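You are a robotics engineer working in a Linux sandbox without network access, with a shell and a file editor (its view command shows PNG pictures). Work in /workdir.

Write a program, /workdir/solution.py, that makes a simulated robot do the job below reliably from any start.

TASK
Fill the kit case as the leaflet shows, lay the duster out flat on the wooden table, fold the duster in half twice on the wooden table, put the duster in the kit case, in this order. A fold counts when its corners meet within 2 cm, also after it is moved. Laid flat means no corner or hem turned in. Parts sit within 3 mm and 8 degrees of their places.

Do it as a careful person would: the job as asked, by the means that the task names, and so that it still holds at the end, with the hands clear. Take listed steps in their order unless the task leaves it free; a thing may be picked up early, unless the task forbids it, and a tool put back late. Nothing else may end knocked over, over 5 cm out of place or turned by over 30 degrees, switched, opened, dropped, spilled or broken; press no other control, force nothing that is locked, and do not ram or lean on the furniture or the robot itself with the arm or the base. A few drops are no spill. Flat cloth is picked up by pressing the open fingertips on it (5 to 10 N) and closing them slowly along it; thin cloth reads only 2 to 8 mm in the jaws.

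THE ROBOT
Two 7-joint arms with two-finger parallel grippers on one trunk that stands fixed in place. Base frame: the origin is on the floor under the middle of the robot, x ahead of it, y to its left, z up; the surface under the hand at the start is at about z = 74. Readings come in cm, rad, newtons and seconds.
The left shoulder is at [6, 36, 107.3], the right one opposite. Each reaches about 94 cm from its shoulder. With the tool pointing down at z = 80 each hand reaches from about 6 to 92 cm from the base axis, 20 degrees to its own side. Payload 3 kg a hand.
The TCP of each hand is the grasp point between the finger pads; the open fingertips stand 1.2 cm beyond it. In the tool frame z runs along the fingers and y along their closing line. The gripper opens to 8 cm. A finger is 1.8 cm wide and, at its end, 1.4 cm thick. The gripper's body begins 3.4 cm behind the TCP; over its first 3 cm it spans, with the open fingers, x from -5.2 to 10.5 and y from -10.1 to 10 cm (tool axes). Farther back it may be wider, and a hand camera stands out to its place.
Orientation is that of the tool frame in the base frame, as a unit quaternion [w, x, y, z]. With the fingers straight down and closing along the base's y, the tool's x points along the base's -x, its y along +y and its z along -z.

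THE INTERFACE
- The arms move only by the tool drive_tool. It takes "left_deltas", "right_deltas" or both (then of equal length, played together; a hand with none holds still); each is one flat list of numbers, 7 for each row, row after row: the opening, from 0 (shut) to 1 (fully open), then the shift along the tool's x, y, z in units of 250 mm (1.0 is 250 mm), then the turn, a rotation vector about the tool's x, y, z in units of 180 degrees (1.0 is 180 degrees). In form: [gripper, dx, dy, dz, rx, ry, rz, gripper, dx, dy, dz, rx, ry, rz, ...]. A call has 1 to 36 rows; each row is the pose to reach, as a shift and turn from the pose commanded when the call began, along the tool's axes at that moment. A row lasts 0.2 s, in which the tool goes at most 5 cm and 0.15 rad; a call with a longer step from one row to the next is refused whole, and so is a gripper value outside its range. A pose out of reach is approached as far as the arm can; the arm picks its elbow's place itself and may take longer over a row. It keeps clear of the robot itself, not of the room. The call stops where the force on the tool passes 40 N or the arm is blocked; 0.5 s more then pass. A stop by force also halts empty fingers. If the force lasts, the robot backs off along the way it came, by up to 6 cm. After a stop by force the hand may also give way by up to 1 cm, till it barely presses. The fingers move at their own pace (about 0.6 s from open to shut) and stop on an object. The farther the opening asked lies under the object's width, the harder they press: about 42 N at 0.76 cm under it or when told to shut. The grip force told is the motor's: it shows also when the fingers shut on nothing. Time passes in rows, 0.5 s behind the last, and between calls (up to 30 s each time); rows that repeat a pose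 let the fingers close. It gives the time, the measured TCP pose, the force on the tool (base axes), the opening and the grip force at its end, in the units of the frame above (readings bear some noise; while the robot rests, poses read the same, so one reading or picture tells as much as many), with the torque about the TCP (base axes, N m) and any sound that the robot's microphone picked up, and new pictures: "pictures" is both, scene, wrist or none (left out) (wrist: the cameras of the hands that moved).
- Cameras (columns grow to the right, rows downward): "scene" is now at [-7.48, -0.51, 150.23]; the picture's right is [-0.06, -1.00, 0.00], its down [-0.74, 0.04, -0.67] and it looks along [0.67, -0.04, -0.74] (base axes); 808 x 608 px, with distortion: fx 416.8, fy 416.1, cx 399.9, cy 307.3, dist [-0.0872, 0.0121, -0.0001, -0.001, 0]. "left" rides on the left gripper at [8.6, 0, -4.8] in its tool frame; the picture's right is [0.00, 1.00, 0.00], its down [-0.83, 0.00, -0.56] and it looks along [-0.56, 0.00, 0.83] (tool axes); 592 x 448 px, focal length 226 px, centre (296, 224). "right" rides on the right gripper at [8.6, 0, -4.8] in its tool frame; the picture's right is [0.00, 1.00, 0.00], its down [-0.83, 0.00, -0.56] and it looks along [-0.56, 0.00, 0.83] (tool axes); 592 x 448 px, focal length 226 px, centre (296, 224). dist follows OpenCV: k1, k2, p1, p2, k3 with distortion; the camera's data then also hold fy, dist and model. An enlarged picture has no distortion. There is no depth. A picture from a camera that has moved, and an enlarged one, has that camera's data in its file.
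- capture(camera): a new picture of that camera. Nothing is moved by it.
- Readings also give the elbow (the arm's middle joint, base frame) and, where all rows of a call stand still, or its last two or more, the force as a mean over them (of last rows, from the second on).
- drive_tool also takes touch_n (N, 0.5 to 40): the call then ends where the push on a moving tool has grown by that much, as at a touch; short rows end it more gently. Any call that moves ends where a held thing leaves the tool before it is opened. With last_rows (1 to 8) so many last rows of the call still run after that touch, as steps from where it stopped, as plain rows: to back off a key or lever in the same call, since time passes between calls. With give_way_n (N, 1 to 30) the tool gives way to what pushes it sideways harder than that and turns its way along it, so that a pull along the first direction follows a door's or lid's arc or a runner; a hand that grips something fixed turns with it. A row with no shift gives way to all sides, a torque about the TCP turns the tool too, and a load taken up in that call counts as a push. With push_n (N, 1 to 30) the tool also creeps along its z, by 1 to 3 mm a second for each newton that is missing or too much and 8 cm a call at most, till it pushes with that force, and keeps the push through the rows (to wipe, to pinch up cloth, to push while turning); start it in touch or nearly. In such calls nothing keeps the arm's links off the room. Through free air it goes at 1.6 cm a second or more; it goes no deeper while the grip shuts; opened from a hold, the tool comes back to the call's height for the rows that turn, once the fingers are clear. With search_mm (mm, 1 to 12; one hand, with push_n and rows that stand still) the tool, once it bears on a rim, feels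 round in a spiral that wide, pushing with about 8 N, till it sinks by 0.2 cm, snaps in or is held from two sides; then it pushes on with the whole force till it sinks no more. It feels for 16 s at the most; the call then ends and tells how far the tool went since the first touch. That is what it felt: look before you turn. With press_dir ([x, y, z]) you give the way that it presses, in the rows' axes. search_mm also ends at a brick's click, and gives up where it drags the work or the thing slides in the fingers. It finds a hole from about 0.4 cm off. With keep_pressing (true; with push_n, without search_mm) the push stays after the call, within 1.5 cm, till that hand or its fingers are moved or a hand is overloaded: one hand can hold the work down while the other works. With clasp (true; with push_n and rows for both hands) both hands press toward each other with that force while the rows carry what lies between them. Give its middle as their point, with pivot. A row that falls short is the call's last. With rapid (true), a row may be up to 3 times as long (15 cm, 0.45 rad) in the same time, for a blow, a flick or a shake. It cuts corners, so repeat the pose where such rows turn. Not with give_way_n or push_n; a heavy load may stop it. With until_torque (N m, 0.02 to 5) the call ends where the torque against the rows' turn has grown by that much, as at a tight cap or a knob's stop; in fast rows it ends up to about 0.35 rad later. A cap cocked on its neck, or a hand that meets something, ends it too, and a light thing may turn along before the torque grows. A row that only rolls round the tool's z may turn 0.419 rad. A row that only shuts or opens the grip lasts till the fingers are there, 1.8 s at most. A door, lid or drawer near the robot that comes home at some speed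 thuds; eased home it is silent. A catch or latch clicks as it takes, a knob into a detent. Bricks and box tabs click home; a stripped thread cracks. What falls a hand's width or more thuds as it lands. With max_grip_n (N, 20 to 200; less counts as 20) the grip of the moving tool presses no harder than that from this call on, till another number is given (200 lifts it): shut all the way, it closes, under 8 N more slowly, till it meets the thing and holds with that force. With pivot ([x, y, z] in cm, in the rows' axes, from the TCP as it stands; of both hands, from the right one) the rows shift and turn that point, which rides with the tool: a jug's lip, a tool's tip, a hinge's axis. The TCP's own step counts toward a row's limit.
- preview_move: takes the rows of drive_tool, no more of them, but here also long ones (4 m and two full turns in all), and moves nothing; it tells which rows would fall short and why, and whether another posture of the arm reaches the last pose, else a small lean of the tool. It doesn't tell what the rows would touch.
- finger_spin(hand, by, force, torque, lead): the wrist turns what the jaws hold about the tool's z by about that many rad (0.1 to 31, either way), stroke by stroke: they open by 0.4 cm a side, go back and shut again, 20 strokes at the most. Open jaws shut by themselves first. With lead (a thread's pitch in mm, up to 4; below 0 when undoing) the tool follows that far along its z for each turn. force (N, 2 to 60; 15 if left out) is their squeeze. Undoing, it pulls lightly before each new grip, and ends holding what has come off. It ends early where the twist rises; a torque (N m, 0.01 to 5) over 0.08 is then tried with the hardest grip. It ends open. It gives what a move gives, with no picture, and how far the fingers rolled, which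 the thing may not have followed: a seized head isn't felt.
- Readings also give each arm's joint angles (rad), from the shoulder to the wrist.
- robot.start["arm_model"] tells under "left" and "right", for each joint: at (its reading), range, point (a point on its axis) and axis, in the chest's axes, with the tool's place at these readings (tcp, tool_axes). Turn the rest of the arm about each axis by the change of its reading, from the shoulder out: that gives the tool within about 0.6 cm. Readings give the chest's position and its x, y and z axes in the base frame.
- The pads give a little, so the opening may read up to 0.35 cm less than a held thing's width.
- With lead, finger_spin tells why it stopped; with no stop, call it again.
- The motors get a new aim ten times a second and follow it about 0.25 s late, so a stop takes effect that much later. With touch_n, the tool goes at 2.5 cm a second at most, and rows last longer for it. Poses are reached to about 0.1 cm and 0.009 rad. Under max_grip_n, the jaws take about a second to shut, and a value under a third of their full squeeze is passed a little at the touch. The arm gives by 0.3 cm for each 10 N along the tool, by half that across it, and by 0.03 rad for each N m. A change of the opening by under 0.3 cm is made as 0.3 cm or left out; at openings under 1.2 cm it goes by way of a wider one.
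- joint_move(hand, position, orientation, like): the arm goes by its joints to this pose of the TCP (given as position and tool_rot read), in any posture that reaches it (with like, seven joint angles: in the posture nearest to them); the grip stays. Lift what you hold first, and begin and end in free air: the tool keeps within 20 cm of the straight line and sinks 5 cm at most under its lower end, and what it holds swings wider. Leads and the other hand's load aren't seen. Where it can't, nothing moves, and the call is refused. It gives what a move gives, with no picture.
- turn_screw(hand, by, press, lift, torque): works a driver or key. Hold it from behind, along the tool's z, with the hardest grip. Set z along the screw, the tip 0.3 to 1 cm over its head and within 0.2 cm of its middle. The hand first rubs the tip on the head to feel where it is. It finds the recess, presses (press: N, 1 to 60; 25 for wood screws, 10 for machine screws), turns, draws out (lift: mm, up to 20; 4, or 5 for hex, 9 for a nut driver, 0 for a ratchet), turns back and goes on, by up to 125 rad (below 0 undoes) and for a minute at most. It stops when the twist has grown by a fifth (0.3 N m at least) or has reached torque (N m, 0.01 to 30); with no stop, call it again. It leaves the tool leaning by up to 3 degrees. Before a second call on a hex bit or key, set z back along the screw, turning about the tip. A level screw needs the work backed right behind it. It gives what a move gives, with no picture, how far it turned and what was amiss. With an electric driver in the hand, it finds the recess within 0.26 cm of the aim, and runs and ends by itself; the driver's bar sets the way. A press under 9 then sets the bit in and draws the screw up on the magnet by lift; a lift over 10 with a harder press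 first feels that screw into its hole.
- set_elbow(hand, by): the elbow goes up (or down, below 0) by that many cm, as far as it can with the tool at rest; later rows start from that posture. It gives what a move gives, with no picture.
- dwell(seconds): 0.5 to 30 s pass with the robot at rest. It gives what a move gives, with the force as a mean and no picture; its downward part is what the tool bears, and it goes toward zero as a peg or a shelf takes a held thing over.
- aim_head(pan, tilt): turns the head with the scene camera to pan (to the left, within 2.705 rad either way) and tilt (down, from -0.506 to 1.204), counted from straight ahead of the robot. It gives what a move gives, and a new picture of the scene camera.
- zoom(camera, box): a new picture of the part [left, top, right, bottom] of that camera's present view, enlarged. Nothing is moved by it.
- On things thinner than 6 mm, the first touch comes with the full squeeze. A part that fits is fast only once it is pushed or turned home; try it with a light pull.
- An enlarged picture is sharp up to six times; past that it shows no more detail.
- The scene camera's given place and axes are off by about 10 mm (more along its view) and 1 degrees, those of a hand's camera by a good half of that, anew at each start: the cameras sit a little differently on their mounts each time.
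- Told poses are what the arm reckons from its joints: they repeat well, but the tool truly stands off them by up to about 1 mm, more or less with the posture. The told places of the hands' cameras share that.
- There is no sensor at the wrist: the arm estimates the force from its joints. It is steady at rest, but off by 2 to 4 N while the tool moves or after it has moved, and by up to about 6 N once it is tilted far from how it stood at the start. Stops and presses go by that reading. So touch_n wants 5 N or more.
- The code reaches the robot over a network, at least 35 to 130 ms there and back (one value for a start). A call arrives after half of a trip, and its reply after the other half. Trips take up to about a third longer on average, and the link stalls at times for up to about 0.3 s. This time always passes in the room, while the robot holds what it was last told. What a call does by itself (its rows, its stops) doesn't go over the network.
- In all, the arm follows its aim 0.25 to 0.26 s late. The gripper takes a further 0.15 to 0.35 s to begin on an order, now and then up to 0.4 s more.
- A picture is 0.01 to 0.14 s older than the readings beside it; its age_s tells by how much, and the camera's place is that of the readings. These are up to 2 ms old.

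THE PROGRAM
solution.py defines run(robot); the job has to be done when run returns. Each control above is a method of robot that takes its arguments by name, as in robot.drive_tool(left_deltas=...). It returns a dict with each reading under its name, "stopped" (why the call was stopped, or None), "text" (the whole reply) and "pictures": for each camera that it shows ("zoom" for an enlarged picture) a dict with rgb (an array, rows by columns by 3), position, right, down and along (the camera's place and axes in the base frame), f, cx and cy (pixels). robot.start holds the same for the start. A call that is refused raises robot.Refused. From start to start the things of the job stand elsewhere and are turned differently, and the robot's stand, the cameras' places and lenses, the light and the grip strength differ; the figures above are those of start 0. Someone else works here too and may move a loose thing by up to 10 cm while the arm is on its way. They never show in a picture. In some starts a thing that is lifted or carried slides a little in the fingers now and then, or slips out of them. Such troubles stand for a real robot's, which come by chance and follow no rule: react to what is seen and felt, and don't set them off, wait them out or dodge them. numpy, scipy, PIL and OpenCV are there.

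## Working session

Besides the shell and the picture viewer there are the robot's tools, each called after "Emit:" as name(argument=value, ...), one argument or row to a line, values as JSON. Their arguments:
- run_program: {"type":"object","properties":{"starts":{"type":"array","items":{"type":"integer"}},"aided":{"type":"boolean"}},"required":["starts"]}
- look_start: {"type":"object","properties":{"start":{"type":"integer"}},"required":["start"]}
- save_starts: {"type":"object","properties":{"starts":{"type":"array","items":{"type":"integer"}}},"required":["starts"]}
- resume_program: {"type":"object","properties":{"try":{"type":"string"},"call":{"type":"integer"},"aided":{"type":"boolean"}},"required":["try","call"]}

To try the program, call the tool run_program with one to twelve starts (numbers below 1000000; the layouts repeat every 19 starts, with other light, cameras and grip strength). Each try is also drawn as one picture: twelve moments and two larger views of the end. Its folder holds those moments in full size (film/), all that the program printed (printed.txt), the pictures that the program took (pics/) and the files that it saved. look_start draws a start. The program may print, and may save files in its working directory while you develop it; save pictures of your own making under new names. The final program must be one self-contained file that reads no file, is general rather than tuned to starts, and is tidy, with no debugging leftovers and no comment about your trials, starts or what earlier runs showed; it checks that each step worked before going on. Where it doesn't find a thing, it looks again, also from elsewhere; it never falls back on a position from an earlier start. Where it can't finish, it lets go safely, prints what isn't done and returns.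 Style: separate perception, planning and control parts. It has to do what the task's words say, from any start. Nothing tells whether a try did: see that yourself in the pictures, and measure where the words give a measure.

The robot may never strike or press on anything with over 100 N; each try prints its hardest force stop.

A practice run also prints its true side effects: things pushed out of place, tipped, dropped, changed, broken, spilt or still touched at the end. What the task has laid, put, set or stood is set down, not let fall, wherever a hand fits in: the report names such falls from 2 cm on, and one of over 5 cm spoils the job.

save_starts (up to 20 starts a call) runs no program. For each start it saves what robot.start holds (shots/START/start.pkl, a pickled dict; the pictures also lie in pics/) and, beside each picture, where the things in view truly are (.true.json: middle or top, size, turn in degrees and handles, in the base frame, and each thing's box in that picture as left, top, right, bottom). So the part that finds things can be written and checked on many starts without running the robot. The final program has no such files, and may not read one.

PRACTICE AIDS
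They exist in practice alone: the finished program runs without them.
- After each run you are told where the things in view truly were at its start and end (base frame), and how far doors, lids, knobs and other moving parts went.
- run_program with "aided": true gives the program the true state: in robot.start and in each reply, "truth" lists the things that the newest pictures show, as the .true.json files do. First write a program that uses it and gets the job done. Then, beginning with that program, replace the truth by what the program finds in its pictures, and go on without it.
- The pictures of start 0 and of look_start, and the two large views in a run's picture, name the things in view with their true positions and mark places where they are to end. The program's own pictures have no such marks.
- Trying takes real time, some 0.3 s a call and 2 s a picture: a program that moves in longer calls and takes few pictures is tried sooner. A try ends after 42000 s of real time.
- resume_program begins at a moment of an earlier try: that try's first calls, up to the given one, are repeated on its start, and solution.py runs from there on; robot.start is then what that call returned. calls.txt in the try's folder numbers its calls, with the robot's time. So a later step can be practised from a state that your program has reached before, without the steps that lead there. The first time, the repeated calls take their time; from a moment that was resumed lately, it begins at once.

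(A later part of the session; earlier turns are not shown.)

```bash
cd /workdir && wc -l src/*.py && cat src/p_duster.py
```

```text
   110 src/a_geometry.py
   120 src/b_pictures.py
   171 src/c_case.py
    83 src/d_table.py
   131 src/e_sheet.py
   193 src/f_parts.py
   204 src/g_room.py
   525 src/h_plan_duster.py
   149 src/i_plan_kit.py
   175 src/k_arms.py
   136 src/m_place.py
   193 src/n_kit.py
   388 src/p_duster.py
    13 src/z_run.py
  2591 total


class DusterWork:
    """Lays the duster flat, folds it twice and puts it in the case."""
    HOLDING = 0.08                   # the least opening that shows cloth between the pads
    LAYER = 0.108                    # what each flat layer adds to it

    def __init__(self, place):
        self.place, self.arms, self.eyes, self.table = place, place.arms, place.eyes, place.table
        self.planner = DusterPlanner(place.table, place.case)
        self.arms.obstacles = self.planner.obstacles
        self.seen_at = self.table.left - 26
        self.trailing = 0.0          # 1 if the far hem trailed when the duster was last laid, -1 if the near
        self.slack = 0.0             # how much of its length that lay had to leave in wrinkles
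        self.side = None             # the side that the hem lay on by which it was last laid
        self.overhangs = False       # whether so much of it hangs over the table's edge that it may slide off

    # ---- looking

    def sheet_in(self, picture, z, counts=lambda places: True):
        """The outline at height z of that part of the duster which `counts`."""
        table = self.table
        plan = Plan(picture, (table.front - 5, table.right), (table.back, table.left), z, 0.125)
        plan.seen &= counts(plan.places)
        on_case = np.all(np.abs(self.place.case.local(plan.places)) < CASE_HALF + 1, axis=-1)
        return Sheet(plan, np.where(on_case, 0.3, 0.2))

    def find_case(self):
        """Measures the case anew, since it may have been moved; False if it can't be seen."""
        place = self.place
        place.make_room_for("right")
        found = any(place.remeasure_case(picture, []) for picture in place.case_views())
        self.planner = DusterPlanner(self.table, place.case)
        self.arms.obstacles = self.planner.obstacles
        return found

    def take_view(self):
        """Takes a hand right above where the duster was seen, and the other aside; returns the first."""
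        table = self.table
        hand = "left" if self.seen_at > self.planner.case_side else "right"
        view = pulled_into_reach(hand, Pose((table.front + 15, max(self.seen_at, table.right + 22), 116), 0, 20))
        aside = Pose((table.front + 4, np.clip(view.position[1] - 42, table.right + 20, -25), 110))
        step = {"left": view, "right": aside} if hand == "left" else {"left": self.place.park("left"), "right": view}
        if not self.place.go(step, opening=FULL_OPENING):
            return None
        for tangled in filter(self.arms.is_tangled, HANDS):
            self.arms.untangle(tangled, step[tangled])
        return hand

    def look(self, z=TABLE_Z + 0.2):
        """The duster's outline at height z, seen from right above it."""
        elsewhere = [self.place.case.middle[1], self.planner.lane - 10, self.planner.lane + 30]
        for _ in range(8):
            hand = self.take_view()
            picture = hand and self.eyes.look(hand)
            sheet = picture and self.sheet_in(picture, z)
            if not (sheet and sheet.found):
                self.seen_at = elsewhere.pop() if elsewhere else self.seen_at
            elif abs(sheet.middle[1] - self.seen_at) > 12:
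                self.seen_at = sheet.middle[1]
            else:
                outline = np.c_[sheet.outline, np.full(len(sheet.outline), z)]
                closer = self.sheet_in(self.eyes.enlarge(hand, picture, outline, 2.0), z)
                self.overhangs = np.sum(sheet.outline[:, 0] < self.table.front + 0.3) * OUTLINE_STEP > 12
                return closer if closer.found else sheet
        raise Unfinished("the duster can't be found")

    # ---- taking and letting go

    def holds(self, hand):
        return self.arms.opening[hand] == 0 and self.arms.width(hand) > self.HOLDING

    def press(self, rows, openings, push, **options):
        """Drives through short steps with the fingertips pressed down; True unless that is stopped."""
        down = np.mean([-UP @ pose.axes for pose in rows[0].values()], axis=0)
        return self.arms.send(rows, openings, push_n=push, press_dir=down.tolist(), **options)

    def press_shut(self, pinches, more):
        """Presses the open fingertips on the cloth and closes them along it."""
        now = self.arms.poses(pinches)
        shares = (1, 1, 1, 1, 0.85, 0.7, 0.55, 0.4, 0.2, 0, 0)
        rows = [{hand: pose.shifted(pose.axes[:, 1] * 0.03 * (k % 2)) for hand, pose in now.items()}
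                for k in range(len(shares))]
        openings = [{hand: pinch.opening * share for hand, pinch in pinches.items()} for share in shares]
        if not self.press(rows, openings, max(pinch.push for pinch in pinches.values()) + more, max_grip_n=30):
            self.arms.jaws(pinches, 0.0)

    def sweep_shut(self, hands):
        """Lowers the open fingertips till they touch, and closes them without pressing."""
        for hand in hands:
            self.arms.shift([hand], UP * -1.1, pace=0.12, touch_n=5)
        self.arms.jaws(hands, 0.0, 4, max_grip_n=200)

    def pinch(self, pinches, more=0.0):
        """Pinches the cloth; False if the hands can't get there."""
        start = {hand: pose.shifted(UP * 0.55) for hand, pose in poses_of(pinches).items()}
        if not self.place.approach(start, {hand: pinch.opening for hand, pinch in pinches.items()}):
            self.planner.refused += poses_of(pinches).items()
            return False
        pressed = {hand: pinch for hand, pinch in pinches.items() if pinch.push}
        if pressed:
            self.press_shut(pressed, more)
        swept = [hand for hand, pinch in pinches.items() if not pinch.push]
        if swept:
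            self.sweep_shut(swept)
        self.arms.shift(pinches, UP * 0.6, max_grip_n=200)
        return True

    def take(self, pinches):
        """Pinches up the cloth, once more with a hand that comes up empty; True if all hands hold it."""
        if len(pinches) == 1 and not any(map(self.holds, HANDS)):
            self.place.make_room_for(*pinches)
        if self.pinch(pinches):
            empty = {hand: pinch for hand, pinch in pinches.items() if not self.holds(hand)}
            if not empty or (self.pinch(empty, 3.0) and all(self.holds(hand) for hand in pinches)):
                self.planner.refused = []
                return True
        self.set_down()
        return False

    def release(self, hands, opening=7.0):
        self.arms.jaws(hands, opening)
        self.arms.rise(hands, 82, pace=2.5)

    def carry(self, steps, pace):
        """Takes the duster through steps; if that fails, sets it down."""
        if all(map(self.holds, steps[0])) and self.arms.move(*steps, pace=pace) and all(map(self.holds, steps[-1])):
            return True
        self.set_down()
        return False

    def set_down(self):
        """Lets the duster go on the table: where it is, if it has hardly left it, else on a free spot."""
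        arms, holding = self.arms, [hand for hand in HANDS if self.holds(hand)]
        spot, poses = np.array([self.table.front + 18, self.planner.lane + 5]), arms.poses(holding)
        if holding and not self.overhangs and all(
                pose.position[2] < 83 and self.table.holds(pose.position, 2)
                and pose.position[1] > self.planner.case_side + 3 for pose in poses.values()):
            arms.move(landed(poses), pace=2.0)
        elif len(holding) == 2:
            pair = Pair(poses)
            arms.move(*pair.swing(spot, 92, 92), pair.step(spot, PINCH_Z + 1.5), pace=2.5)
        elif holding:
            self.place.make_room_for(*holding)
            arms.rise(holding, 100)
            arms.move(*({hand: leaned_into_reach(hand, Pose(at(spot, z), WRIST_MIDDLE[hand])) for hand in holding}
                        for z in (105, PINCH_Z + 3)), pace=2.5)
        self.release(HANDS)
        self.seen_at = spot[1]

    # ---- laying flat

    def drag_out(self, sheet, tips):
        """Hangs the duster from the first tip in reach and draws it along the table.

        Returns where that tip ends, if the duster was drawn out in full.
        """
        for hand, tip in itertools.product(HANDS, tips):
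            pinches = cheapest(self.planner.pinches(hand, sheet, tip))
            if pinches:
                break
        else:
            raise Unfinished("the duster lies out of reach")
        steps = self.planner.drag(hand)
        up = leaned_into_reach(hand, pinches[0].pose.raised_to(92 if hand == "left" else 112))
        if not (self.take({hand: pinches[0]}) and self.carry([{hand: up}], 3.5) and self.carry(steps[:1], 3.5)
                and self.carry(steps[1:], 2.5)):
            return None
        head = self.arms.pose(hand).position[:2]
        self.release([hand], 4.0)
        self.seen_at, self.trailing, self.side = head[1] - 18, 0.0, None
        return head if hand == "left" else None

    def spread(self, plan):
        arms = self.arms
        if all(self.take(pinches) and self.carry(steps, 3.5) for pinches, steps in plan.takes()):
            arms.move(plan.stretched(), pace=0.4, touch_n=6)
            if self.carry(plan.lay(Pair(arms.poses()).span - 0.9), 2.0):
                self.release(HANDS)
                self.seen_at, self.trailing, self.slack = plan.lane, -plan.way, plan.slack

    def likely_hems(self, sheet, most):
        """The pairs of tips to lay the duster by, the best first.

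        While it lies doubled, its near and far side take turns. Once it is nearly open,
        it is turned the same way from one lay to the next, so that each corner gets to trail.
        """
        if sheet.area < 900:
            costs = {0: 0.0, 2: 0.3, 1: 1.8, -1: 1.8}
            costs[0 if self.trailing < 0 else 2] += 0.7 * abs(self.trailing)
        else:
            costs = {0: 0.0, 2: 3.0, 1: 0.5, -1: 0.5}
            if self.side in (-1, 0, 1):
                costs.update({-self.side: 1.5, 0: 2.5})
        return cheapest((cost + costs[side_of(a, b)], (a, b)) for cost, a, b in hems(sheet, self.trailing) if cost < most)

    def lay_by_hem(self, sheet, most):
        """Lays the duster by its likeliest hem, after sliding that within good reach; False if there is none."""
        for tips in self.likely_hems(sheet, most)[:3]:
            strokes = self.planner.fetches(sheet, tips)
            if strokes is None:
                continue
            for hand, press, shift in filter(None, strokes):
                self.stroke({hand: press}, {hand: shift})
            if any(strokes):
                sheet = self.look()
                tips = [sheet.tip_near(tip.place + (stroke[2][:2] if stroke else 0)) for tip, stroke in zip(tips, strokes)]
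            plan = dist(*(tip.place for tip in tips)) > 15 and (
                self.planner.spread(sheet, *tips, True, 0.0) or self.planner.spread(sheet, *tips, True))
            if plan:
                self.spread(plan)
                self.side = side_of(*tips)
            return True
        return False

    def stroke(self, presses, shifts, turn=0.0):
        """Presses fingertips on the cloth, and slides and turns them with it."""
        if len(presses) == 1:
            self.place.make_room_for(*presses)
        openings = {hand: press.opening for hand, press in presses.items()}
        if self.place.approach({hand: pose.shifted(UP * 0.9) for hand, pose in poses_of(presses).items()}, openings, 81):
            now, longest = self.arms.poses(presses), max(map(np.linalg.norm, shifts.values()))
            shares = np.r_[np.zeros(5), np.linspace(0, 1, min(3 + int(max(longest / 0.7, abs(turn) / 2)), 30)), 1]
            self.press([{hand: pose.shifted(shifts[hand] * share).turned(UP, turn * share) for hand, pose in now.items()}
                        for share in shares], [openings] * len(shares), max(press.push for press in presses.values()))
            self.arms.rise(presses, 81, pace=2.0)

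    def smooth(self, sheet):
        """Draws the corners of a nearly flat duster out, two at a time."""
        for presses, shifts in self.planner.smoothing(sheet):
            self.stroke(presses, shifts)
        self.trailing = 0.0

    def open_kite(self, sheet, head):
        """Lays the duster by the tip that it was drawn out by, and a point of its flank; False if it can't."""
        tip = sheet.tip_near(head)
        plan = self.planner.spread(sheet, tip, kite_flank(sheet, tip), False)
        if plan:
            self.spread(plan)
        return bool(plan)

    def is_slack(self, sheet, before):
        """Whether smoothing is worth while, after it gave these areas."""
        least = min(before[-1] + 15, 1060) if before else 930 - 30 * self.slack
        return len(before) < 2 and sheet.area > least and sheet.bluntness() < 2.2

    def lay_flat(self):
        """Draws the duster out, lays it by its hems and smooths it; returns the plan for its first fold."""
        head, best, idle, near, smoothed = None, 0.0, 0, 0, []
        for _ in range(80):
            sheet = self.look()
            near += sheet.area > 1030
            if sheet.area > 1060 and sheet.shortfall() < min(0.65 + 0.03 * near, 1.0):
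                plan = self.planner.first_fold(sheet.quadrilateral(), self.trailing)
                if plan:
                    return plan
            if self.is_slack(sheet, smoothed):
                self.smooth(sheet)
                smoothed.append(sheet.area)
                continue
            best, idle = (sheet.area, 0) if sheet.area > best + 40 else (best, idle + 1)
            smoothed, self.slack = [], 0.0
            if head is not None:
                laid = self.lay_by_hem(sheet, -1.2) or self.open_kite(sheet, head)
            else:
                laid = sheet.area > 300 and idle < (7 if sheet.area > 800 else 3) and self.lay_by_hem(sheet, 1.2)
            tips = likely_corners(sheet)[:4] + [sheet.tip_at(sheet.outline[:, 0].argmin())]
            if head is not None:
                tips.sort(key=lambda tip: -dist(tip.place, head))
            head = None
            if not laid:
                head, best, idle = self.drag_out(sheet, tips), 0.0, 0
        raise Unfinished("the duster won't lie flat")

    # ---- folding

    def slide_to_edge(self, sheet, is_neat, plan_slide):
        """Draws the folded duster along the table till a corner overhangs; returns its corners then, or None."""
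        for _ in range(5):
            corners = sheet.quadrilateral()
            slide = plan_slide(corners) if is_neat(sheet) else ()
            if not slide:
                return corners if slide is None else None
            self.stroke(*slide)
            sheet = self.look()
        return None

    def scoop(self, plan):
        """Closes the jaws on an overhanging corner; False if the hand can't get there."""
        arms, (above, *way) = self.arms, plan.way_in()
        self.place.make_room_for(plan.hand)
        if not (self.place.go(above, opening=FULL_OPENING) and arms.can_reach(way)):
            return False
        if arms.move(way[0], pace=0.5, touch_n=10) and arms.move(*way[1:], pace=0.7):
            arms.play(plan.closing())
            return True
        arms.move(way[0], above, pace=1.5)
        return False

    def layers(self, hand):
        """How many layers of cloth lie between the pads."""
        return round(self.arms.width(hand) / self.LAYER)

    def first_fold(self, plan):
        """Lays the flat duster down doubled, and pushes its crease over."""
        self.trailing, self.side = 0.0, 2
        if self.take(plan.pinches) and self.carry(plan.lift(), 2.2) and self.carry(plan.lay(), 1.6):
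            self.arms.play(plan.push_over())
            self.seen_at = plan.centre[1]

    def take_end(self, corners):
        """Takes the right end of the duster, folded once, in both hands; returns the plan for it, or None."""
        plan = next((plan for plan in self.planner.turnovers(corners) if self.scoop(plan.scoop)), None)
        if plan is None:
            return None
        if self.layers("left") == 2 and any(
                self.pinch({"right": plan.pinch}, more) and self.holds("right") for more in (0.0, 3.0)):
            return plan
        self.release(["right"])
        self.arms.play(plan.scoop.undoing())
        return None

    def aim(self, plan):
        """Looks where the end that stays lies now; False if it isn't there."""
        end = np.array([at(corner - plan.along * back, TABLE_Z) for corner in (plan.near, plan.far) for back in (0, 8)])
        sheet = self.sheet_in(self.eyes.enlarge("left", self.eyes.look("left"), end, 4.0), TABLE_Z + 0.3,
                              lambda places: (plan.near - places) @ plan.along < 9)
        if not sheet.found:
            return False
        _, far, near, _ = sheet.quadrilateral()
        if dist(near, plan.near) > 5 or abs(dist(near, far) - HALF_FOLD) > 2:
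            return False
        plan.aim_at(near, near + unit(far - near) * HALF_FOLD)
        return True

    def second_fold(self):
        """Carries one end of the duster, folded once, over on to the other; True if it gets there."""
        for _ in range(2):
            corners = self.slide_to_edge(self.look(), Sheet.is_half, self.planner.slide_half)
            plan = None if corners is None else self.take_end(corners)
            if plan or corners is None:
                break
        if not (plan and self.carry(plan.rise(), 1.6)):
            return False
        if not self.aim(plan):
            self.set_down()
            return False
        if not self.carry(plan.fall(), 1.2):
            return False
        self.arms.play(plan.letting_go("right"))
        self.place.make_room_for("left")
        self.arms.play(plan.letting_go("left"))
        self.seen_at = plan.near[1] - 9
        return True

    # ---- putting it away

    def stow(self):
        """Takes the folded duster by its corners and lays it in the tray; True if it gets there."""
        self.find_case()
        for _ in range(2):
            corners = self.slide_to_edge(self.look(), Sheet.is_quarter, self.planner.slide_quarter)
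            plan = None if corners is None else next(filter(self.scoop, self.planner.scoops(corners)), None)
            if plan is None:
                return False
            if self.layers("right") >= 4:
                break
            self.arms.play(plan.undoing())
        else:
            return False
        over, *lay = self.planner.stow(plan)
        if not (self.carry(plan.lift() + [over], 2.0) and self.carry(lay, 1.4)):
            return False
        return self.arms.play(self.planner.leave(plan))

    def is_stowed(self):
        self.find_case()
        self.seen_at = self.place.case.middle[1]
        return self.planner.is_stowed(self.look(TRAY_Z + 0.4))

    def run(self):
        """Goes through the steps, and begins anew from the flat duster where one of them goes wrong."""
        for _ in range(12):
            self.find_case()
            self.first_fold(self.lay_flat())
            if self.second_fold() and self.stow() and self.is_stowed():
                return
        raise Unfinished("the duster won't stay folded")
```

```bash
cd /workdir && cat src/h_plan_duster.py
```

```text
PINCH_Z = TABLE_Z + FINGERTIP + 0.2
HALF_FOLD = DUSTER_SIDE / 2


def tipped(point, *angles):
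    """The pose in which the middle between the fingertips is at a point."""
    return Pose(point - Pose((0, 0, 0), *angles).place([0, 0, FINGERTIP]), *angles)


class Pinch:
    """Where open fingertips close on the cloth: pressed on it, or with no `push`, from either side of it."""

    def __init__(self, site, yaw, pitch, opening, push=7.0, floor=TABLE_Z):
        self.pose = resting(tipped(at(site, floor), yaw, pitch), opening, floor + 0.15)
        self.opening, self.push = opening, push

    def shifted(self, shift):
        other = copy.copy(self)
        other.pose = self.pose.shifted(shift)
        return other

    def fingertips(self):
        """The corners of the two fingertips' ends."""
        half = self.opening / 2
        return self.pose.place([[[x, side * y, FINGERTIP] for x in (-0.9, 0.9) for y in (half, half + 1.4)]
                                for side in (-1, 1)])


def poses_of(pinches):
    return {hand: pinch.pose for hand, pinch in pinches.items()}


class Pair:
    """Two hands that hold the duster between them, and move as one."""

    def __init__(self, step):
        across = (step["left"].position - step["right"].position)[:2]
        self.middle = (step["left"].position + step["right"].position)[:2] / 2
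        self.span = float(np.linalg.norm(across))
        self.turn = wrap(bearing(across) - 90)
        self.angles = {hand: unwound(hand, step[hand]).angles - [self.turn, 0, 0] for hand in HANDS}

    def splayed(self, angle, lean):
        """The pair whose jaws close at this angle to the held edge, mirroring each other, and lean toward the robot."""
        pair = copy.copy(self)
        yaws = {hand: yaw - wrap(yaw - SIDE[hand] * angle, 180) for hand, (yaw, _, _) in self.angles.items()}
        pair.angles = {hand: np.array([yaw, *-lean * heading(yaw)]) for hand, yaw in yaws.items()}
        return pair

    def step(self, middle, z, span=None, turn=0.0):
        half = heading(90 + turn) * (self.span if span is None else span) / 2
        return {hand: leaned_into_reach(hand, Pose(at(middle + SIDE[hand] * half, z),
                                                   *self.angles[hand] + [turn, 0, 0]))
                for hand in HANDS}

    def can_turn(self, middle, turn=0.0):
        """Whether both wrists get to this turn without unwinding."""
        return all(abs(self.angles[hand][0] + turn - WRIST_MIDDLE[hand]
                       - bearing(pose.position - SHOULDER[hand])) < 150
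                   for hand, pose in self.step(middle, 100, None, turn).items())

    def swing(self, middle, low, high, turn=0.0):
        """Steps that lift the duster straight up to `low`, then carry and turn it on the way up."""
        return [self.step(self.middle + (middle - self.middle) * share, low + (high - low) * share ** 0.7,
                          None, self.turn + (turn - self.turn) * share) for share in np.linspace(0, 1, 6)]


def landed(step):
    """The step with the hands so low that their fingers can just open."""
    return {hand: resting(pose, 7.0, TABLE_Z + 0.45) for hand, pose in step.items()}


class Spread:
    """A plan to hold the duster up taut by two tips, and to draw it down on the table.

    The hands start to lift it from the step `held`, and lay it through the (x, z) of `path`.
    That leaves `slack` cm of its length in wrinkles.
    """

    def __init__(self, pinches, held, pair, lane, path, slack):
        self.pinches, self.held, self.pair = pinches, held, pair
        self.lane, self.path, self.slack = lane, path, slack
        self.way = np.sign(path[-1][0] - path[0][0])
        self.hang = np.array([min(path[0][0], path[-1][0]) + (16 if self.way > 0 else 12), lane])

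    def lift(self):
        return Pair(self.held).swing(self.hang, 90, self.path[0][1])

    def takes(self):
        """(pinches, steps that follow them): a hand that has to make room for the other comes first."""
        early = {hand: pinch for hand, pinch in self.pinches.items() if self.held[hand] is not pinch.pose}
        late = {hand: pinch for hand, pinch in self.pinches.items() if hand not in early}
        return [({hand: pinch}, [{hand: pinch.pose.shifted(UP * 4)}, {hand: self.held[hand]}])
                for hand, pinch in early.items()] + [(late, self.lift())]

    def stretched(self):
        return Pair(self.held).step(self.hang, self.path[0][1], min(Pair(poses_of(self.pinches)).span + 16, 44))

    def lay(self, span):
        places = [*self.path[:-2], *np.linspace(*self.path[-2:], 4)]
        steps = [self.pair.step((x, self.lane + max(span - 31, 0) / 2), z, span) for x, z in places]
        return steps[:-1] + [landed(steps[-1])]


class Fold:
    """A plan to lift the flat duster by its middle line, and to lay it down doubled round `centre`.

    The hanging halves are drawn in over the table's front edge, which brushes both backward.
    """
    OPENING = 5.5

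    def __init__(self, pinches, front, centre):
        self.pinches, self.front, self.centre = pinches, front, centre
        self.pair, self.length = Pair(poses_of(pinches)), HALF_FOLD - self.OPENING / 2

    def step(self, x, z):
        return self.pair.step(np.array([x, self.centre[1]]), z)

    def lift(self):
        z = PINCH_Z + self.length + 3.2
        return self.pair.swing(np.array([self.front + 5, self.centre[1]]), z, z) + [self.step(self.front - 2, z)]

    def lay(self):
        z, end = PINCH_Z + self.length - 3.5, self.centre[0] + self.length - HALF_FOLD / 2 + 0.7
        places = [(self.front - 2, z), *np.linspace((self.front + 9, z), (end, PINCH_Z + 0.9), 6)[:-1]]
        return [self.step(*place) for place in places] + [landed(self.step(end, PINCH_Z))]

    def push_over(self):
        """(step, opening) with which the jaws open on the move, so that the crease falls forward."""
        last = self.lay()[-1]
        return [({hand: pose.shifted([x, 0, up]) for hand, pose in last.items()}, opening)
                for x, up, opening in (*np.linspace((0, 0, 0), (4.5, 0.1, 3), 7)[1:],
                                       *np.linspace((4.5, 0.1, 3), (5.5, 5, 3), 5)[1:])]


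def slant_of(corners):
    """How far the folded duster with these corners is turned from lying square to the table's edge."""
    return bearing(corners[:2].sum(0) - corners[2:].sum(0) - perp(corners[1:3].sum(0) - corners[::3].sum(0)))


class Scoop:
    """A plan to take the folded duster by a corner that hangs over the table's front edge.

    The fingers point along the bearing `way`, and down. One of them comes up under the
    corner, and the other closes down on it.
    """
    OVERHANG, BITE, ROLL = 2.8, 2.9, 38

    def __init__(self, hand, front, corner, slant, way):
        self.hand, self.side = hand, np.sign(way)
        self.attitude = Pose((0, 0, 0), way - 90 * self.side, 0, self.ROLL * self.side)
        x = front - 0.35 - 0.9 * abs(heading(way)[1])
        self.entry = at(corner + heading(slant) * (x - corner[0]), TABLE_Z)
        self.held = self.entry[:2] + [0, self.side * self.BITE]      # the duster's point at the fingertips
        self.pitch = slant - 45 - way        # the hand's pitch when the diagonal of a square hangs plumb

    def step(self, under, up, opening=FULL_OPENING):
        """The step in which the lower fingertip is so far under the corner, and so far above the table."""
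        fingertip = self.attitude.place([0, -self.side * opening / 2, FINGERTIP])
        return {self.hand: self.attitude.moved_to(self.entry + [0, self.side * under, up] - fingertip)}

    def way_in(self):
        return [self.step(*place) for place in ((-3, 6), (-3, -3), (1.7, -3), (2.0, -1.2), (self.BITE, 0.6))]

    def closing(self):
        """(step, opening) with which the jaws shut, while the lower finger keeps its place under the cloth."""
        return [(self.step(self.BITE, 0.6 + (FULL_OPENING - opening) * 0.15, max(opening, 0.6)), opening)
                for opening in (*np.linspace(FULL_OPENING, 0.6, 9)[1:], 0.0)]

    def undoing(self):
        """(step, opening) with which the jaws lay the corner back, and leave it."""
        return self.closing()[-2::-1] + [(self.step(*place), FULL_OPENING) for place in ((1, 0), (-3, 0), (-3, 6))]

    def lift(self):
        """Steps that peel a square off the table along its diagonal."""
        start, inward = self.closing()[-1][0][self.hand].position, at(heading(-45), 0)
        return [{self.hand: leaned_into_reach(self.hand, Pose(start + inward * along + UP * up, 45, pitch, roll))}
                for along, up, pitch, roll in ((2, 5, self.pitch / 2, -30), (7, 13, self.pitch, -15),
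                                               (14, 26, self.pitch, 0))]


class Turnover:
    """A plan to carry the right end of the duster, folded once, over on to its left end.

    The left hand scoops its two corners, and the right hand pinches the end of the crease.
    The hands lean away from each other, since one arm has to pass behind the other.
    """
    # share of the way, height, the left hand's pitch and roll, the right hand's lean
    RISE = ((0.06, 3.5, -14, 30, 18), (0.2, 8, -20, 18, 22), (0.38, 11.8, -14, 8, 26), (0.5, 12.4, -8, 2, 27))
    FALL = ((0.6, 10.6, -2, -5, 27), (0.73, 7.8, 2, -14, 27), (0.88, 3.4, 2, -23, 24), (0.97, 0.8, 0, -25, 20),
            (1.0, 0.0, 0, -25, 19))

    def __init__(self, front, corners, way):
        slant = slant_of(corners)
        inward, along = heading(slant), heading(slant + 90)
        self.scoop = Scoop("left", front, corners[3], slant, way)
        self.pinch = Pinch(corners[0] + along * 2.2 - inward * 1.55, slant + 180, -16, 5.0, 9.0)
        self.bite = np.array([inward, along]) @ (self.scoop.held - corners[3])
        self.starts = [pose.place([0, 0, FINGERTIP]) for pose in (self.scoop.closing()[-1][0]["left"], self.pinch.pose)]
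        self.aim_at(corners[2], corners[1])

    def aim_at(self, near, far):
        """Sets the places of the two corners of the end that stays."""
        self.near, self.far, self.slant = near, far, bearing(far - near)
        inward, self.along = heading(self.slant), heading(self.slant + 90)
        self.ends = [at(near + inward * (self.bite[0] - 0.35) - self.along * (self.bite[1] - 0.25), TABLE_Z + 1.7),
                     at(far - inward * 2.4 - self.along * 3.8, TABLE_Z + 1.9)]

    def step(self, share, up, pitch, roll, lean):
        left, right = (start + (end - start) * share + UP * up for start, end in zip(self.starts, self.ends))
        return {"left": tipped(left, self.slant * min(2 * share, 1) - 0.85 * roll, pitch, roll),
                "right": leaned_into_reach("right", tipped(right, self.slant + 180, -lean))}

    def rise(self):
        return [self.step(*row) for row in self.RISE]

    def fall(self):
        return [self.step(*row) for row in self.FALL]

    def letting_go(self, hand):
        """(step, opening) with which a hand's rear finger lays over what the jaws have held upright."""
        length, up, roll = (3.5, 1.2, 0) if hand == "left" else (6.0, 0.5, -15)
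        pose = self.fall()[-1][hand]
        moves = [(share, up * share) for share in np.linspace(0, 1, 3 + int(length))[1:]]
        moves += [(1, up + more) for more in (1, 2, 3.5)]
        return [({hand: tipped(pose.place([0, 0, FINGERTIP]) + at(self.along * length * share, z),
                               *pose.angles + [0, 0, roll * share])}, min(length * share, 3.0)) for share, z in moves]


def hems(sheet, trailing):
    """(cost, tip, tip) of the stretches of the outline that may be hems, counter-clockwise.

    The duster's own corners stand far out and are pointed. Those that trailed when it was
    last laid (`trailing` is 1 for the far side, -1 for the near) lie most openly.
    """
    ends = [sheet.tip_at(tip.index + way * int(run / OUTLINE_STEP - 3))
            for tip in sheet.tips if tip.crisp for way, run in zip((-1, 1), tip.runs)]
    ends = [end for end in ends if dist(end.place, sheet.tip_near(end.place).place) > 4]
    found = []
    for a, b in itertools.permutations(sheet.tips + ends, 2):
        length, count = dist(a.place, b.place), (b.index - a.index) % len(sheet.outline)
        if 19 < length < DUSTER_SIDE + 2.5 and count < len(sheet.outline) / 2:
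            doubt = sum(np.clip(tip.angle - 92, 0, 50) / 21 - dist(tip.place, sheet.middle) / 6 - 0.25 * tip.crisp
                        for tip in (a, b))
            trailed = max(trailing * (tip.place - sheet.middle)[0] for tip in (a, b))
            too_long = max(length - DUSTER_SIDE - (sheet.area > 850), 0)
            found.append((5.5 + doubt + 3.7 * too_long - trailed / 36, a, b))
    return found


def side_of(a, b):
    """Where the hem from tip a to tip b lies: 0 on the far side, 1 left, -1 right, 2 next to the robot."""
    facing = wrap(bearing(b.place - a.place) - 90)
    return 2 if abs(facing) > 125 else int(np.sign(facing)) * int(abs(facing) > 45)


def likely_corners(sheet):
    """The tips: first those that stand out like the duster's own corners and lie near the robot."""
    return cheapest((max(tip.angle, 90) - 40 * tip.crisp - 4 * np.clip(min(tip.runs), 10, 20)
                     - 2 * dist(tip.place, sheet.middle) + tip.place[0], tip) for tip in sheet.tips)


def kite_flank(sheet, head):
    """The point on the side of the trailing end, after the duster was dragged by `head`."""
    spokes = sheet.outline - head.place
    reach = np.linalg.norm(spokes, axis=1)
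    aside = np.abs(spokes @ perp(unit(spokes[reach.argmax()])))
    return sheet.tip_at(int(np.where(reach > min(DUSTER_SIDE, reach.max() - 3), aside, -1).argmax()))


class DusterPlanner:
    """Works out where the hands take the duster, and where they lay it down."""

    def __init__(self, table, case):
        self.table, self.case = table, case
        self.obstacles = fixtures(table) + case_solids(case) + [
            Solid.box(case.place([ROW_X, 0], TABLE_Z), [3.0, 10.0, 10.0], about(UP, case.yaw))]
        self.case_side = case.place([CASE_HALF, CASE_HALF * [-1, 1]])[:, 1].max()
        self.lane = max(self.case_side + 20, 0.0)
        # the slant and the y of its right end with which the duster, folded once, suits both arms
        self.strip_slant = -np.clip(56.5 - 1.3 * table.front, 11, 24)
        self.strip_end = max(self.case_side + 4.2 - 0.31 * self.strip_slant, table.front / 5 - 25)
        self.refused = []            # (hand, pose) of pinches that the arms couldn't get to

    def allows(self, pinches):
        """Whether the hands fit at these pinches, with their fingertips on the table."""
        step = poses_of(pinches)
        if any(hand in step and dist(step[hand].position, pose.position) < 2
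               and dist(step[hand].axes, pose.axes) < 0.15 for hand, pose in self.refused):
            return False
        return (all(self.table.holds(pinch.fingertips(), -0.3).all()
                    and is_free(self.obstacles, {hand: pinch.pose}, pinch.opening)
                    for hand, pinch in pinches.items())
                and (len(step) < 2 or min(arms_gap({hand: pose.raised_to(z) for hand, pose in step.items()})
                                          for z in (PINCH_Z, 90)) > 0.6))

    def easiest(self, hand, pinches, shift=np.zeros(3)):
        """(cost, pinch) of the pinch that suits the arm best among those that fit, also when shifted; or None."""
        rated = sorted(((abs(pinch.pose.angles[1]) / 12 + strain(hand, pinch.pose), pinch) for pinch in pinches),
                       key=lambda choice: choice[0])
        return next(((cost, pinch) for cost, pinch in rated if self.allows({hand: pinch})
                     and (not shift.any() or self.allows({hand: pinch.shifted(shift)}))), None)

    def pinches(self, hand, sheet, tip, leeway=5.0):
        """(cost, pinch) of the ways to take a tip from either side of it, at most `leeway` too far inside."""
        depth, opening = np.clip(2.1 / np.tan(np.radians(tip.angle / 2)), 1.3, 3.5), 7.5 if tip.angle < 125 else 5.0
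        choices = []
        for skew, flip in itertools.product((0, -15, 15), (0, 180)):
            aside = 0.55 * np.sign(skew) * np.sin(np.radians(tip.angle))
            for more in np.arange(0, leeway + 0.1, 1.25):
                site = tip.place + tip.inward * (depth + more) - perp(tip.inward) * aside
                choice = self.easiest(hand, (Pinch(site, bearing(tip.inward) + skew + flip, pitch, opening,
                                                   floor=self.case.floor(site)) for pitch in (0, -12, 12, -24, 24)))
                if choice:
                    cost = abs(skew) / 8 + 2 * more + choice[0] + (wrist_turn(hand, choice[1].pose) / 150) ** 2
                    choices.append((cost, choice[1]))
                    break
        for _, pinch in choices:
            if max(sheet.depth(corners).max() for corners in pinch.fingertips()) < 0.25:
                pinch.push = 0.0
        return choices

    def drag(self, hand):
        """Steps that hang the duster from one hand and draw it out along the table, to the left."""
        x, y = max(self.table.front + 16, 46), np.clip(self.case_side + 10, -16, self.table.left - 52)
        places = ((x, y, 123), (x, y + 3, 118), (x, y + 24, 94), (x, y + 45, PINCH_Z + 1))
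        if hand == "right":
            places = ((x - 4, self.lane - 5, 116), (x, self.lane, 100), (x, self.lane + 12, PINCH_Z + 2))
        return [{hand: leaned_into_reach(hand, Pose(place, WRIST_MIDDLE[hand]))} for place in places]

    def holding(self, pinches, may_swing):
        """The step from which both hands lift the duster, or None.

        Where the arms would be in each other's way, the far hand first swings its tip aside.
        """
        step = poses_of(pinches)
        near, far = sorted(HANDS, key=lambda hand: step[hand].position[0])
        pair = Pair(step)
        for swing in np.sign(pair.turn) * np.array([0, -25, -45, -60] if may_swing and abs(pair.turn) > 40 else [0]):
            held = dict(step)
            if swing:
                spoke = heading(bearing(step[far].position - step[near].position) + swing) * min(pair.span + 1, 25)
                held[far] = leaned_into_reach(far, Pose(at(step[near].position[:2] + spoke, PINCH_Z + 6),
                                                        *step[far].angles + [swing, 0, 0]))
            if is_free(self.obstacles, {far: held[far]}) and all(
                    arms_gap(step, 2.5) > 0.6 for step in (held, *Pair(held).swing(pair.middle, 90, 100)[:3])):
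                return held
        return None

    def spread(self, sheet, a, b, is_hem, leeway=5.0):
        """The best plan to spread the duster from two tips, or None.

        A hem is laid with the same face up, since turning it over twists its corners. Where that
        allows, it is drawn away from the robot, so that the table's edge wipes the trailing hem open.
        """
        away = is_hem and side_of(a, b) != 2
        tips = (b, a) if away or b.place[1] > a.place[1] else (a, b)
        turn, across = wrap(bearing(tips[0].place - tips[1].place) - 90), perp(unit(b.place - a.place))
        options = cheapest((first + second + sum(abs(wrap(pinch.pose.yaw - turn)) for pinch in (left, right)) / 120,
                            {"left": left, "right": right}) for (first, left), (second, right) in itertools.product(
                                *(self.pinches(hand, sheet, tip, leeway) for hand, tip in zip(HANDS, tips))))
        options = (pinches for pinches in options if Pair(poses_of(pinches)).can_turn((self.table.front + 14, self.lane)))
        for pinches in itertools.islice(options, 8):
            held, inset = self.holding(pinches, away), abs((Pair(poses_of(pinches)).middle - a.place) @ across)
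            plan = held and self.fit_spread(pinches, held, away, np.clip(inset, 1.2, 3.0), is_hem)
            if plan:
                return plan
        return None

    def path(self, lane, away, inset, is_hem, slack):
        """The (x, z) through which the hands lay the duster between the table's edge and the leaflet."""
        front, back = self.table.front, self.table.clear_to(lane - 19, lane + 19) - 0.7
        margin = np.clip(back - front - DUSTER_SIDE - 0.5, 1.7, 3.5) if is_hem else 9.0
        length = DUSTER_SIDE - inset
        z, first = PINCH_Z + length, min(back, front + 42)
        if away:
            return [(front - 3, z + 3), (front - 3, z - 7), (front + margin + 7.5, z - 7),
                    (front + margin + length - slack, PINCH_Z)]
        return [(first, z + 4), (first - 0.5, z), (first - 4, z - 1.5), (front + margin + inset, PINCH_Z)]

    def fit_spread(self, pinches, held, away, inset, is_hem):
        """The plan that takes the duster from these pinches clear of the room, or None."""
        for slack, (splay, lean), lane in itertools.product(
                (0, 2, 4) if away else (0,), ((45, 0), (25, 0), (25, 12), (0, 0), (0, 12), (0, 22), (60, 0)),
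                self.lane + np.array([0, 5])):
            path = self.path(lane, away, inset, is_hem, slack)
            pair = Pair(poses_of(pinches)).splayed(splay if away else -splay, lean)
            if all(pair.can_turn(np.array([x, lane])) for x, _ in path):
                plan = Spread(pinches, held, pair, lane, path, slack)
                *steps, last = plan.lay(DUSTER_SIDE - 2.5)
                if is_free(self.obstacles, last, 7.0) and all(
                        is_free(self.obstacles, step) for step in steps[:2] + plan.lift()[1::2]):
                    return plan
        return None

    def fetch(self, tip, length):
        """(hand, press, shift) of a stroke that slides a tip so far toward the middle of the work space, or None."""
        shift = at(unit([self.table.front + 16, self.lane] - tip.place) * length, 0)
        hands = sorted(HANDS, key=lambda hand: dist(SHOULDER[hand][:2], tip.place))
        for inside, hand in itertools.product((3.3, 5.5, 8), hands):
            press = self.stroke(hand, tip.place + tip.inward * inside, shift)
            if press:
                return hand, press, shift
        return None

    def fetches(self, sheet, tips):
        """The shortest strokes after which the hem between two tips can be taken well; None if there are none.

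        A tip that needn't move has no stroke.
        """
        strokes = [{0: None, **{length: self.fetch(tip, length) for length in (4.5, 8, 11)}} for tip in tips]
        for lengths in sorted(itertools.product(*strokes), key=sum)[:12]:
            chosen = [options[length] for options, length in zip(strokes, lengths)]
            if all(stroke or not length for stroke, length in zip(chosen, lengths)):
                moved = [tip.shifted(stroke[2][:2] * 0.8) if stroke else tip for tip, stroke in zip(tips, chosen)]
                if self.spread(sheet, *moved, True, 0.0):
                    return chosen
        return None

    def stroke(self, hand, site, shift):
        """The press of shut fingertips on a site, from which they are free to slide by `shift`; or None."""
        for yaws in ((0, 180), (30, -30, 60, -60, 90, -90)):
            choice = self.easiest(hand, (Pinch(site, yaw, pitch, 0.0, 6.0) for yaw in yaws
                                         for pitch in (0, 8, -8, 16, -16)), shift)
            if choice:
                return choice[1]
        return None

    def smoothing(self, sheet):
        """(presses, shifts) that draw the corners of a nearly flat duster out square, two at a time."""
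        corners = sheet.quadrilateral()
        middle = corners.mean(0)
        turn = np.mean([wrap(bearing(corner - middle) - 45, 90) for corner in corners])
        spokes = heading(turn - 45 + 90 * np.arange(4)).T
        tips = np.array([max(corner, sheet.outline[(sheet.outline @ spoke).argmax()], key=spoke.dot)
                         for corner, spoke in zip(corners, spokes)])
        square = spokes * (DUSTER_SIDE + 0.4) / np.sqrt(2)
        back = self.table.clear_to(middle[1] - 19, middle[1] + 19)
        middle[0] = min(max(middle[0], self.table.front + 1 + square[:, 0].max()), back - 1.5 - square[:, 0].max())
        shifts, strokes = middle + square - tips, []
        for way, ends in sorted(((1, [1, 0]), (-1, [2, 3])), key=lambda hem: hem[0] * shifts[hem[1], 0].sum()):
            pulls = {hand: np.array([way * max(way * shifts[k, 0], 0), shifts[k, 1], 0]) for hand, k in zip(HANDS, ends)}
            presses = {hand: self.stroke(hand, tips[k] - spokes[k] * 2.7, pulls[hand]) for hand, k in zip(HANDS, ends)}
            if all(presses.values()) and self.allows(presses):
                strokes.append((presses, pulls))
        return strokes

    def first_fold(self, corners, trailing):
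        """The plan for the flat duster with these corners, or None.

        The middle line is measured from the hem that trailed, since that one lies without slack.
        """
        ends = {}
        for hand, far, near in (("right", *corners[[0, 3]]), ("left", *corners[[1, 2]])):
            slack = np.clip(DUSTER_SIDE - dist(far, near), 0, 1.2)
            ends[hand] = (far + near) / 2 + unit(near - far) * trailing * slack / 2
        across = unit(ends["left"] - ends["right"])
        choices = {hand: self.easiest(hand, (Pinch(end - SIDE[hand] * across * 1.3, bearing(-SIDE[hand] * across),
                                                   pitch, Fold.OPENING) for pitch in (0, 8, 14)))
                   for hand, end in ends.items()}
        pinches = {hand: choice[1] for hand, choice in choices.items() if choice}
        if len(pinches) < 2 or not self.allows(pinches):
            return None
        for x, y in itertools.product((14, 12.5, 16), (0, 3, -3, 6)):
            plan = Fold(pinches, self.table.front, np.array([self.table.front + x, self.strip_end + HALF_FOLD + y]))
            if plan.pair.can_turn(plan.centre) and all(
                    is_free(self.obstacles, step, 3.0) for step in plan.lift()[-2:] + plan.lay()):
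                return plan
        return None

    def slide(self, corners, k, y, slant, sites, opening):
        """(presses, shifts, turn) that slide the folded duster till its k-th corner overhangs at y, with this slant.

        None if it lies so already, and nothing if the hands can't press on their `sites`.
        """
        goal, turn = np.array([self.table.front - Scoop.OVERHANG, y]), slant - slant_of(corners)
        if np.all(np.abs([*(goal - corners[k]), turn]) < [0.5, 2.0, 4.0]):
            return None
        shifts = {hand: at(goal + about(UP, turn)[:2, :2] @ (site - corners[k]) - site, 0) for hand, site in sites.items()}
        choices = {hand: self.easiest(hand, (Pinch(site, slant - turn, pitch, opening, 5.0) for pitch in (0, 8, 16, -8)),
                                      shifts[hand]) for hand, site in sites.items()}
        return ({hand: choice[1] for hand, choice in choices.items()}, shifts, turn) if all(choices.values()) else ()

    def slide_half(self, corners):
        inward, along = heading(slant_of(corners)), heading(slant_of(corners) + 90)
        sites = {"left": corners[2] + inward * 5.5 - along * 4, "right": corners[3] + inward * 5.5 + along * 4}
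        return self.slide(corners, 3, self.strip_end, self.strip_slant, sites, 3.0)

    def slide_quarter(self, corners):
        site = corners.mean(0) - heading(slant_of(corners)) * 2
        return self.slide(corners, 2, np.clip(corners[2, 1], self.case_side + 20, self.strip_end + 26), 0.0, {"left": site}, 6.5)

    def turnovers(self, corners):
        """The plans to fold the duster the second time, the best first."""
        plans = (Turnover(self.table.front, corners, way) for way in (58, 64, 70))
        return [plan for plan in plans if self.allows({"right": plan.pinch})]

    def scoops(self, corners):
        """The plans to take the folded duster by its four overhanging corners, the best first."""
        return [Scoop("right", self.table.front, corners[2], slant_of(corners), way) for way in (-58, -64, -70)]

    def in_tray(self, along, up, pitch, roll, opening=0.0):
        """A step over the tray's diagonal, in which the hand keeps as much of its pitch as it has room for."""
        place = self.case.place(TRAY_MIDDLE + heading(-45) * along, TRAY_Z + up)
        poses = [leaned_into_reach("right", Pose(place, self.case.yaw + 45, less, roll))
                 for less in np.linspace(pitch, 0, 8)]
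        return {"right": max(poses, key=lambda pose: min(clearance(self.obstacles, pose, opening), 0.6))}

    def stow(self, scoop):
        """Steps that lay the hanging duster in the tray, from its far right corner to its near left."""
        return [self.in_tray(along, up, scoop.pitch, roll) for along, up, roll in (
            (9, 28, 0), (9, 22, 0), (3, 17, -8), (-3, 10.5, -15), (-6.8, 5, -15), (-7.2, 2.7, -15))]

    def is_stowed(self, sheet):
        """Whether this is the outline of the duster lying neatly folded on the tray's floor."""
        inside = np.abs(self.case.local(sheet.outline) - TRAY_MIDDLE) < TRAY_HALF + 0.5
        return bool(inside.all()) and sheet.is_quarter()

    def leave(self, scoop):
        """(step, opening) with which the upper finger lays the held corners over, and the hand leaves the tray."""
        places = [*np.linspace((-7.2, 2.7, -15, 0), (-10, 4.4, -10, 4), 7)[1:],
                  *np.linspace((-10, 4.4, -10, 4), (-12, 9, 0, 4), 6)[1:]]
        return [(self.in_tray(along, up, scoop.pitch / 2, roll, opening), opening) for along, up, roll, opening in places]
```

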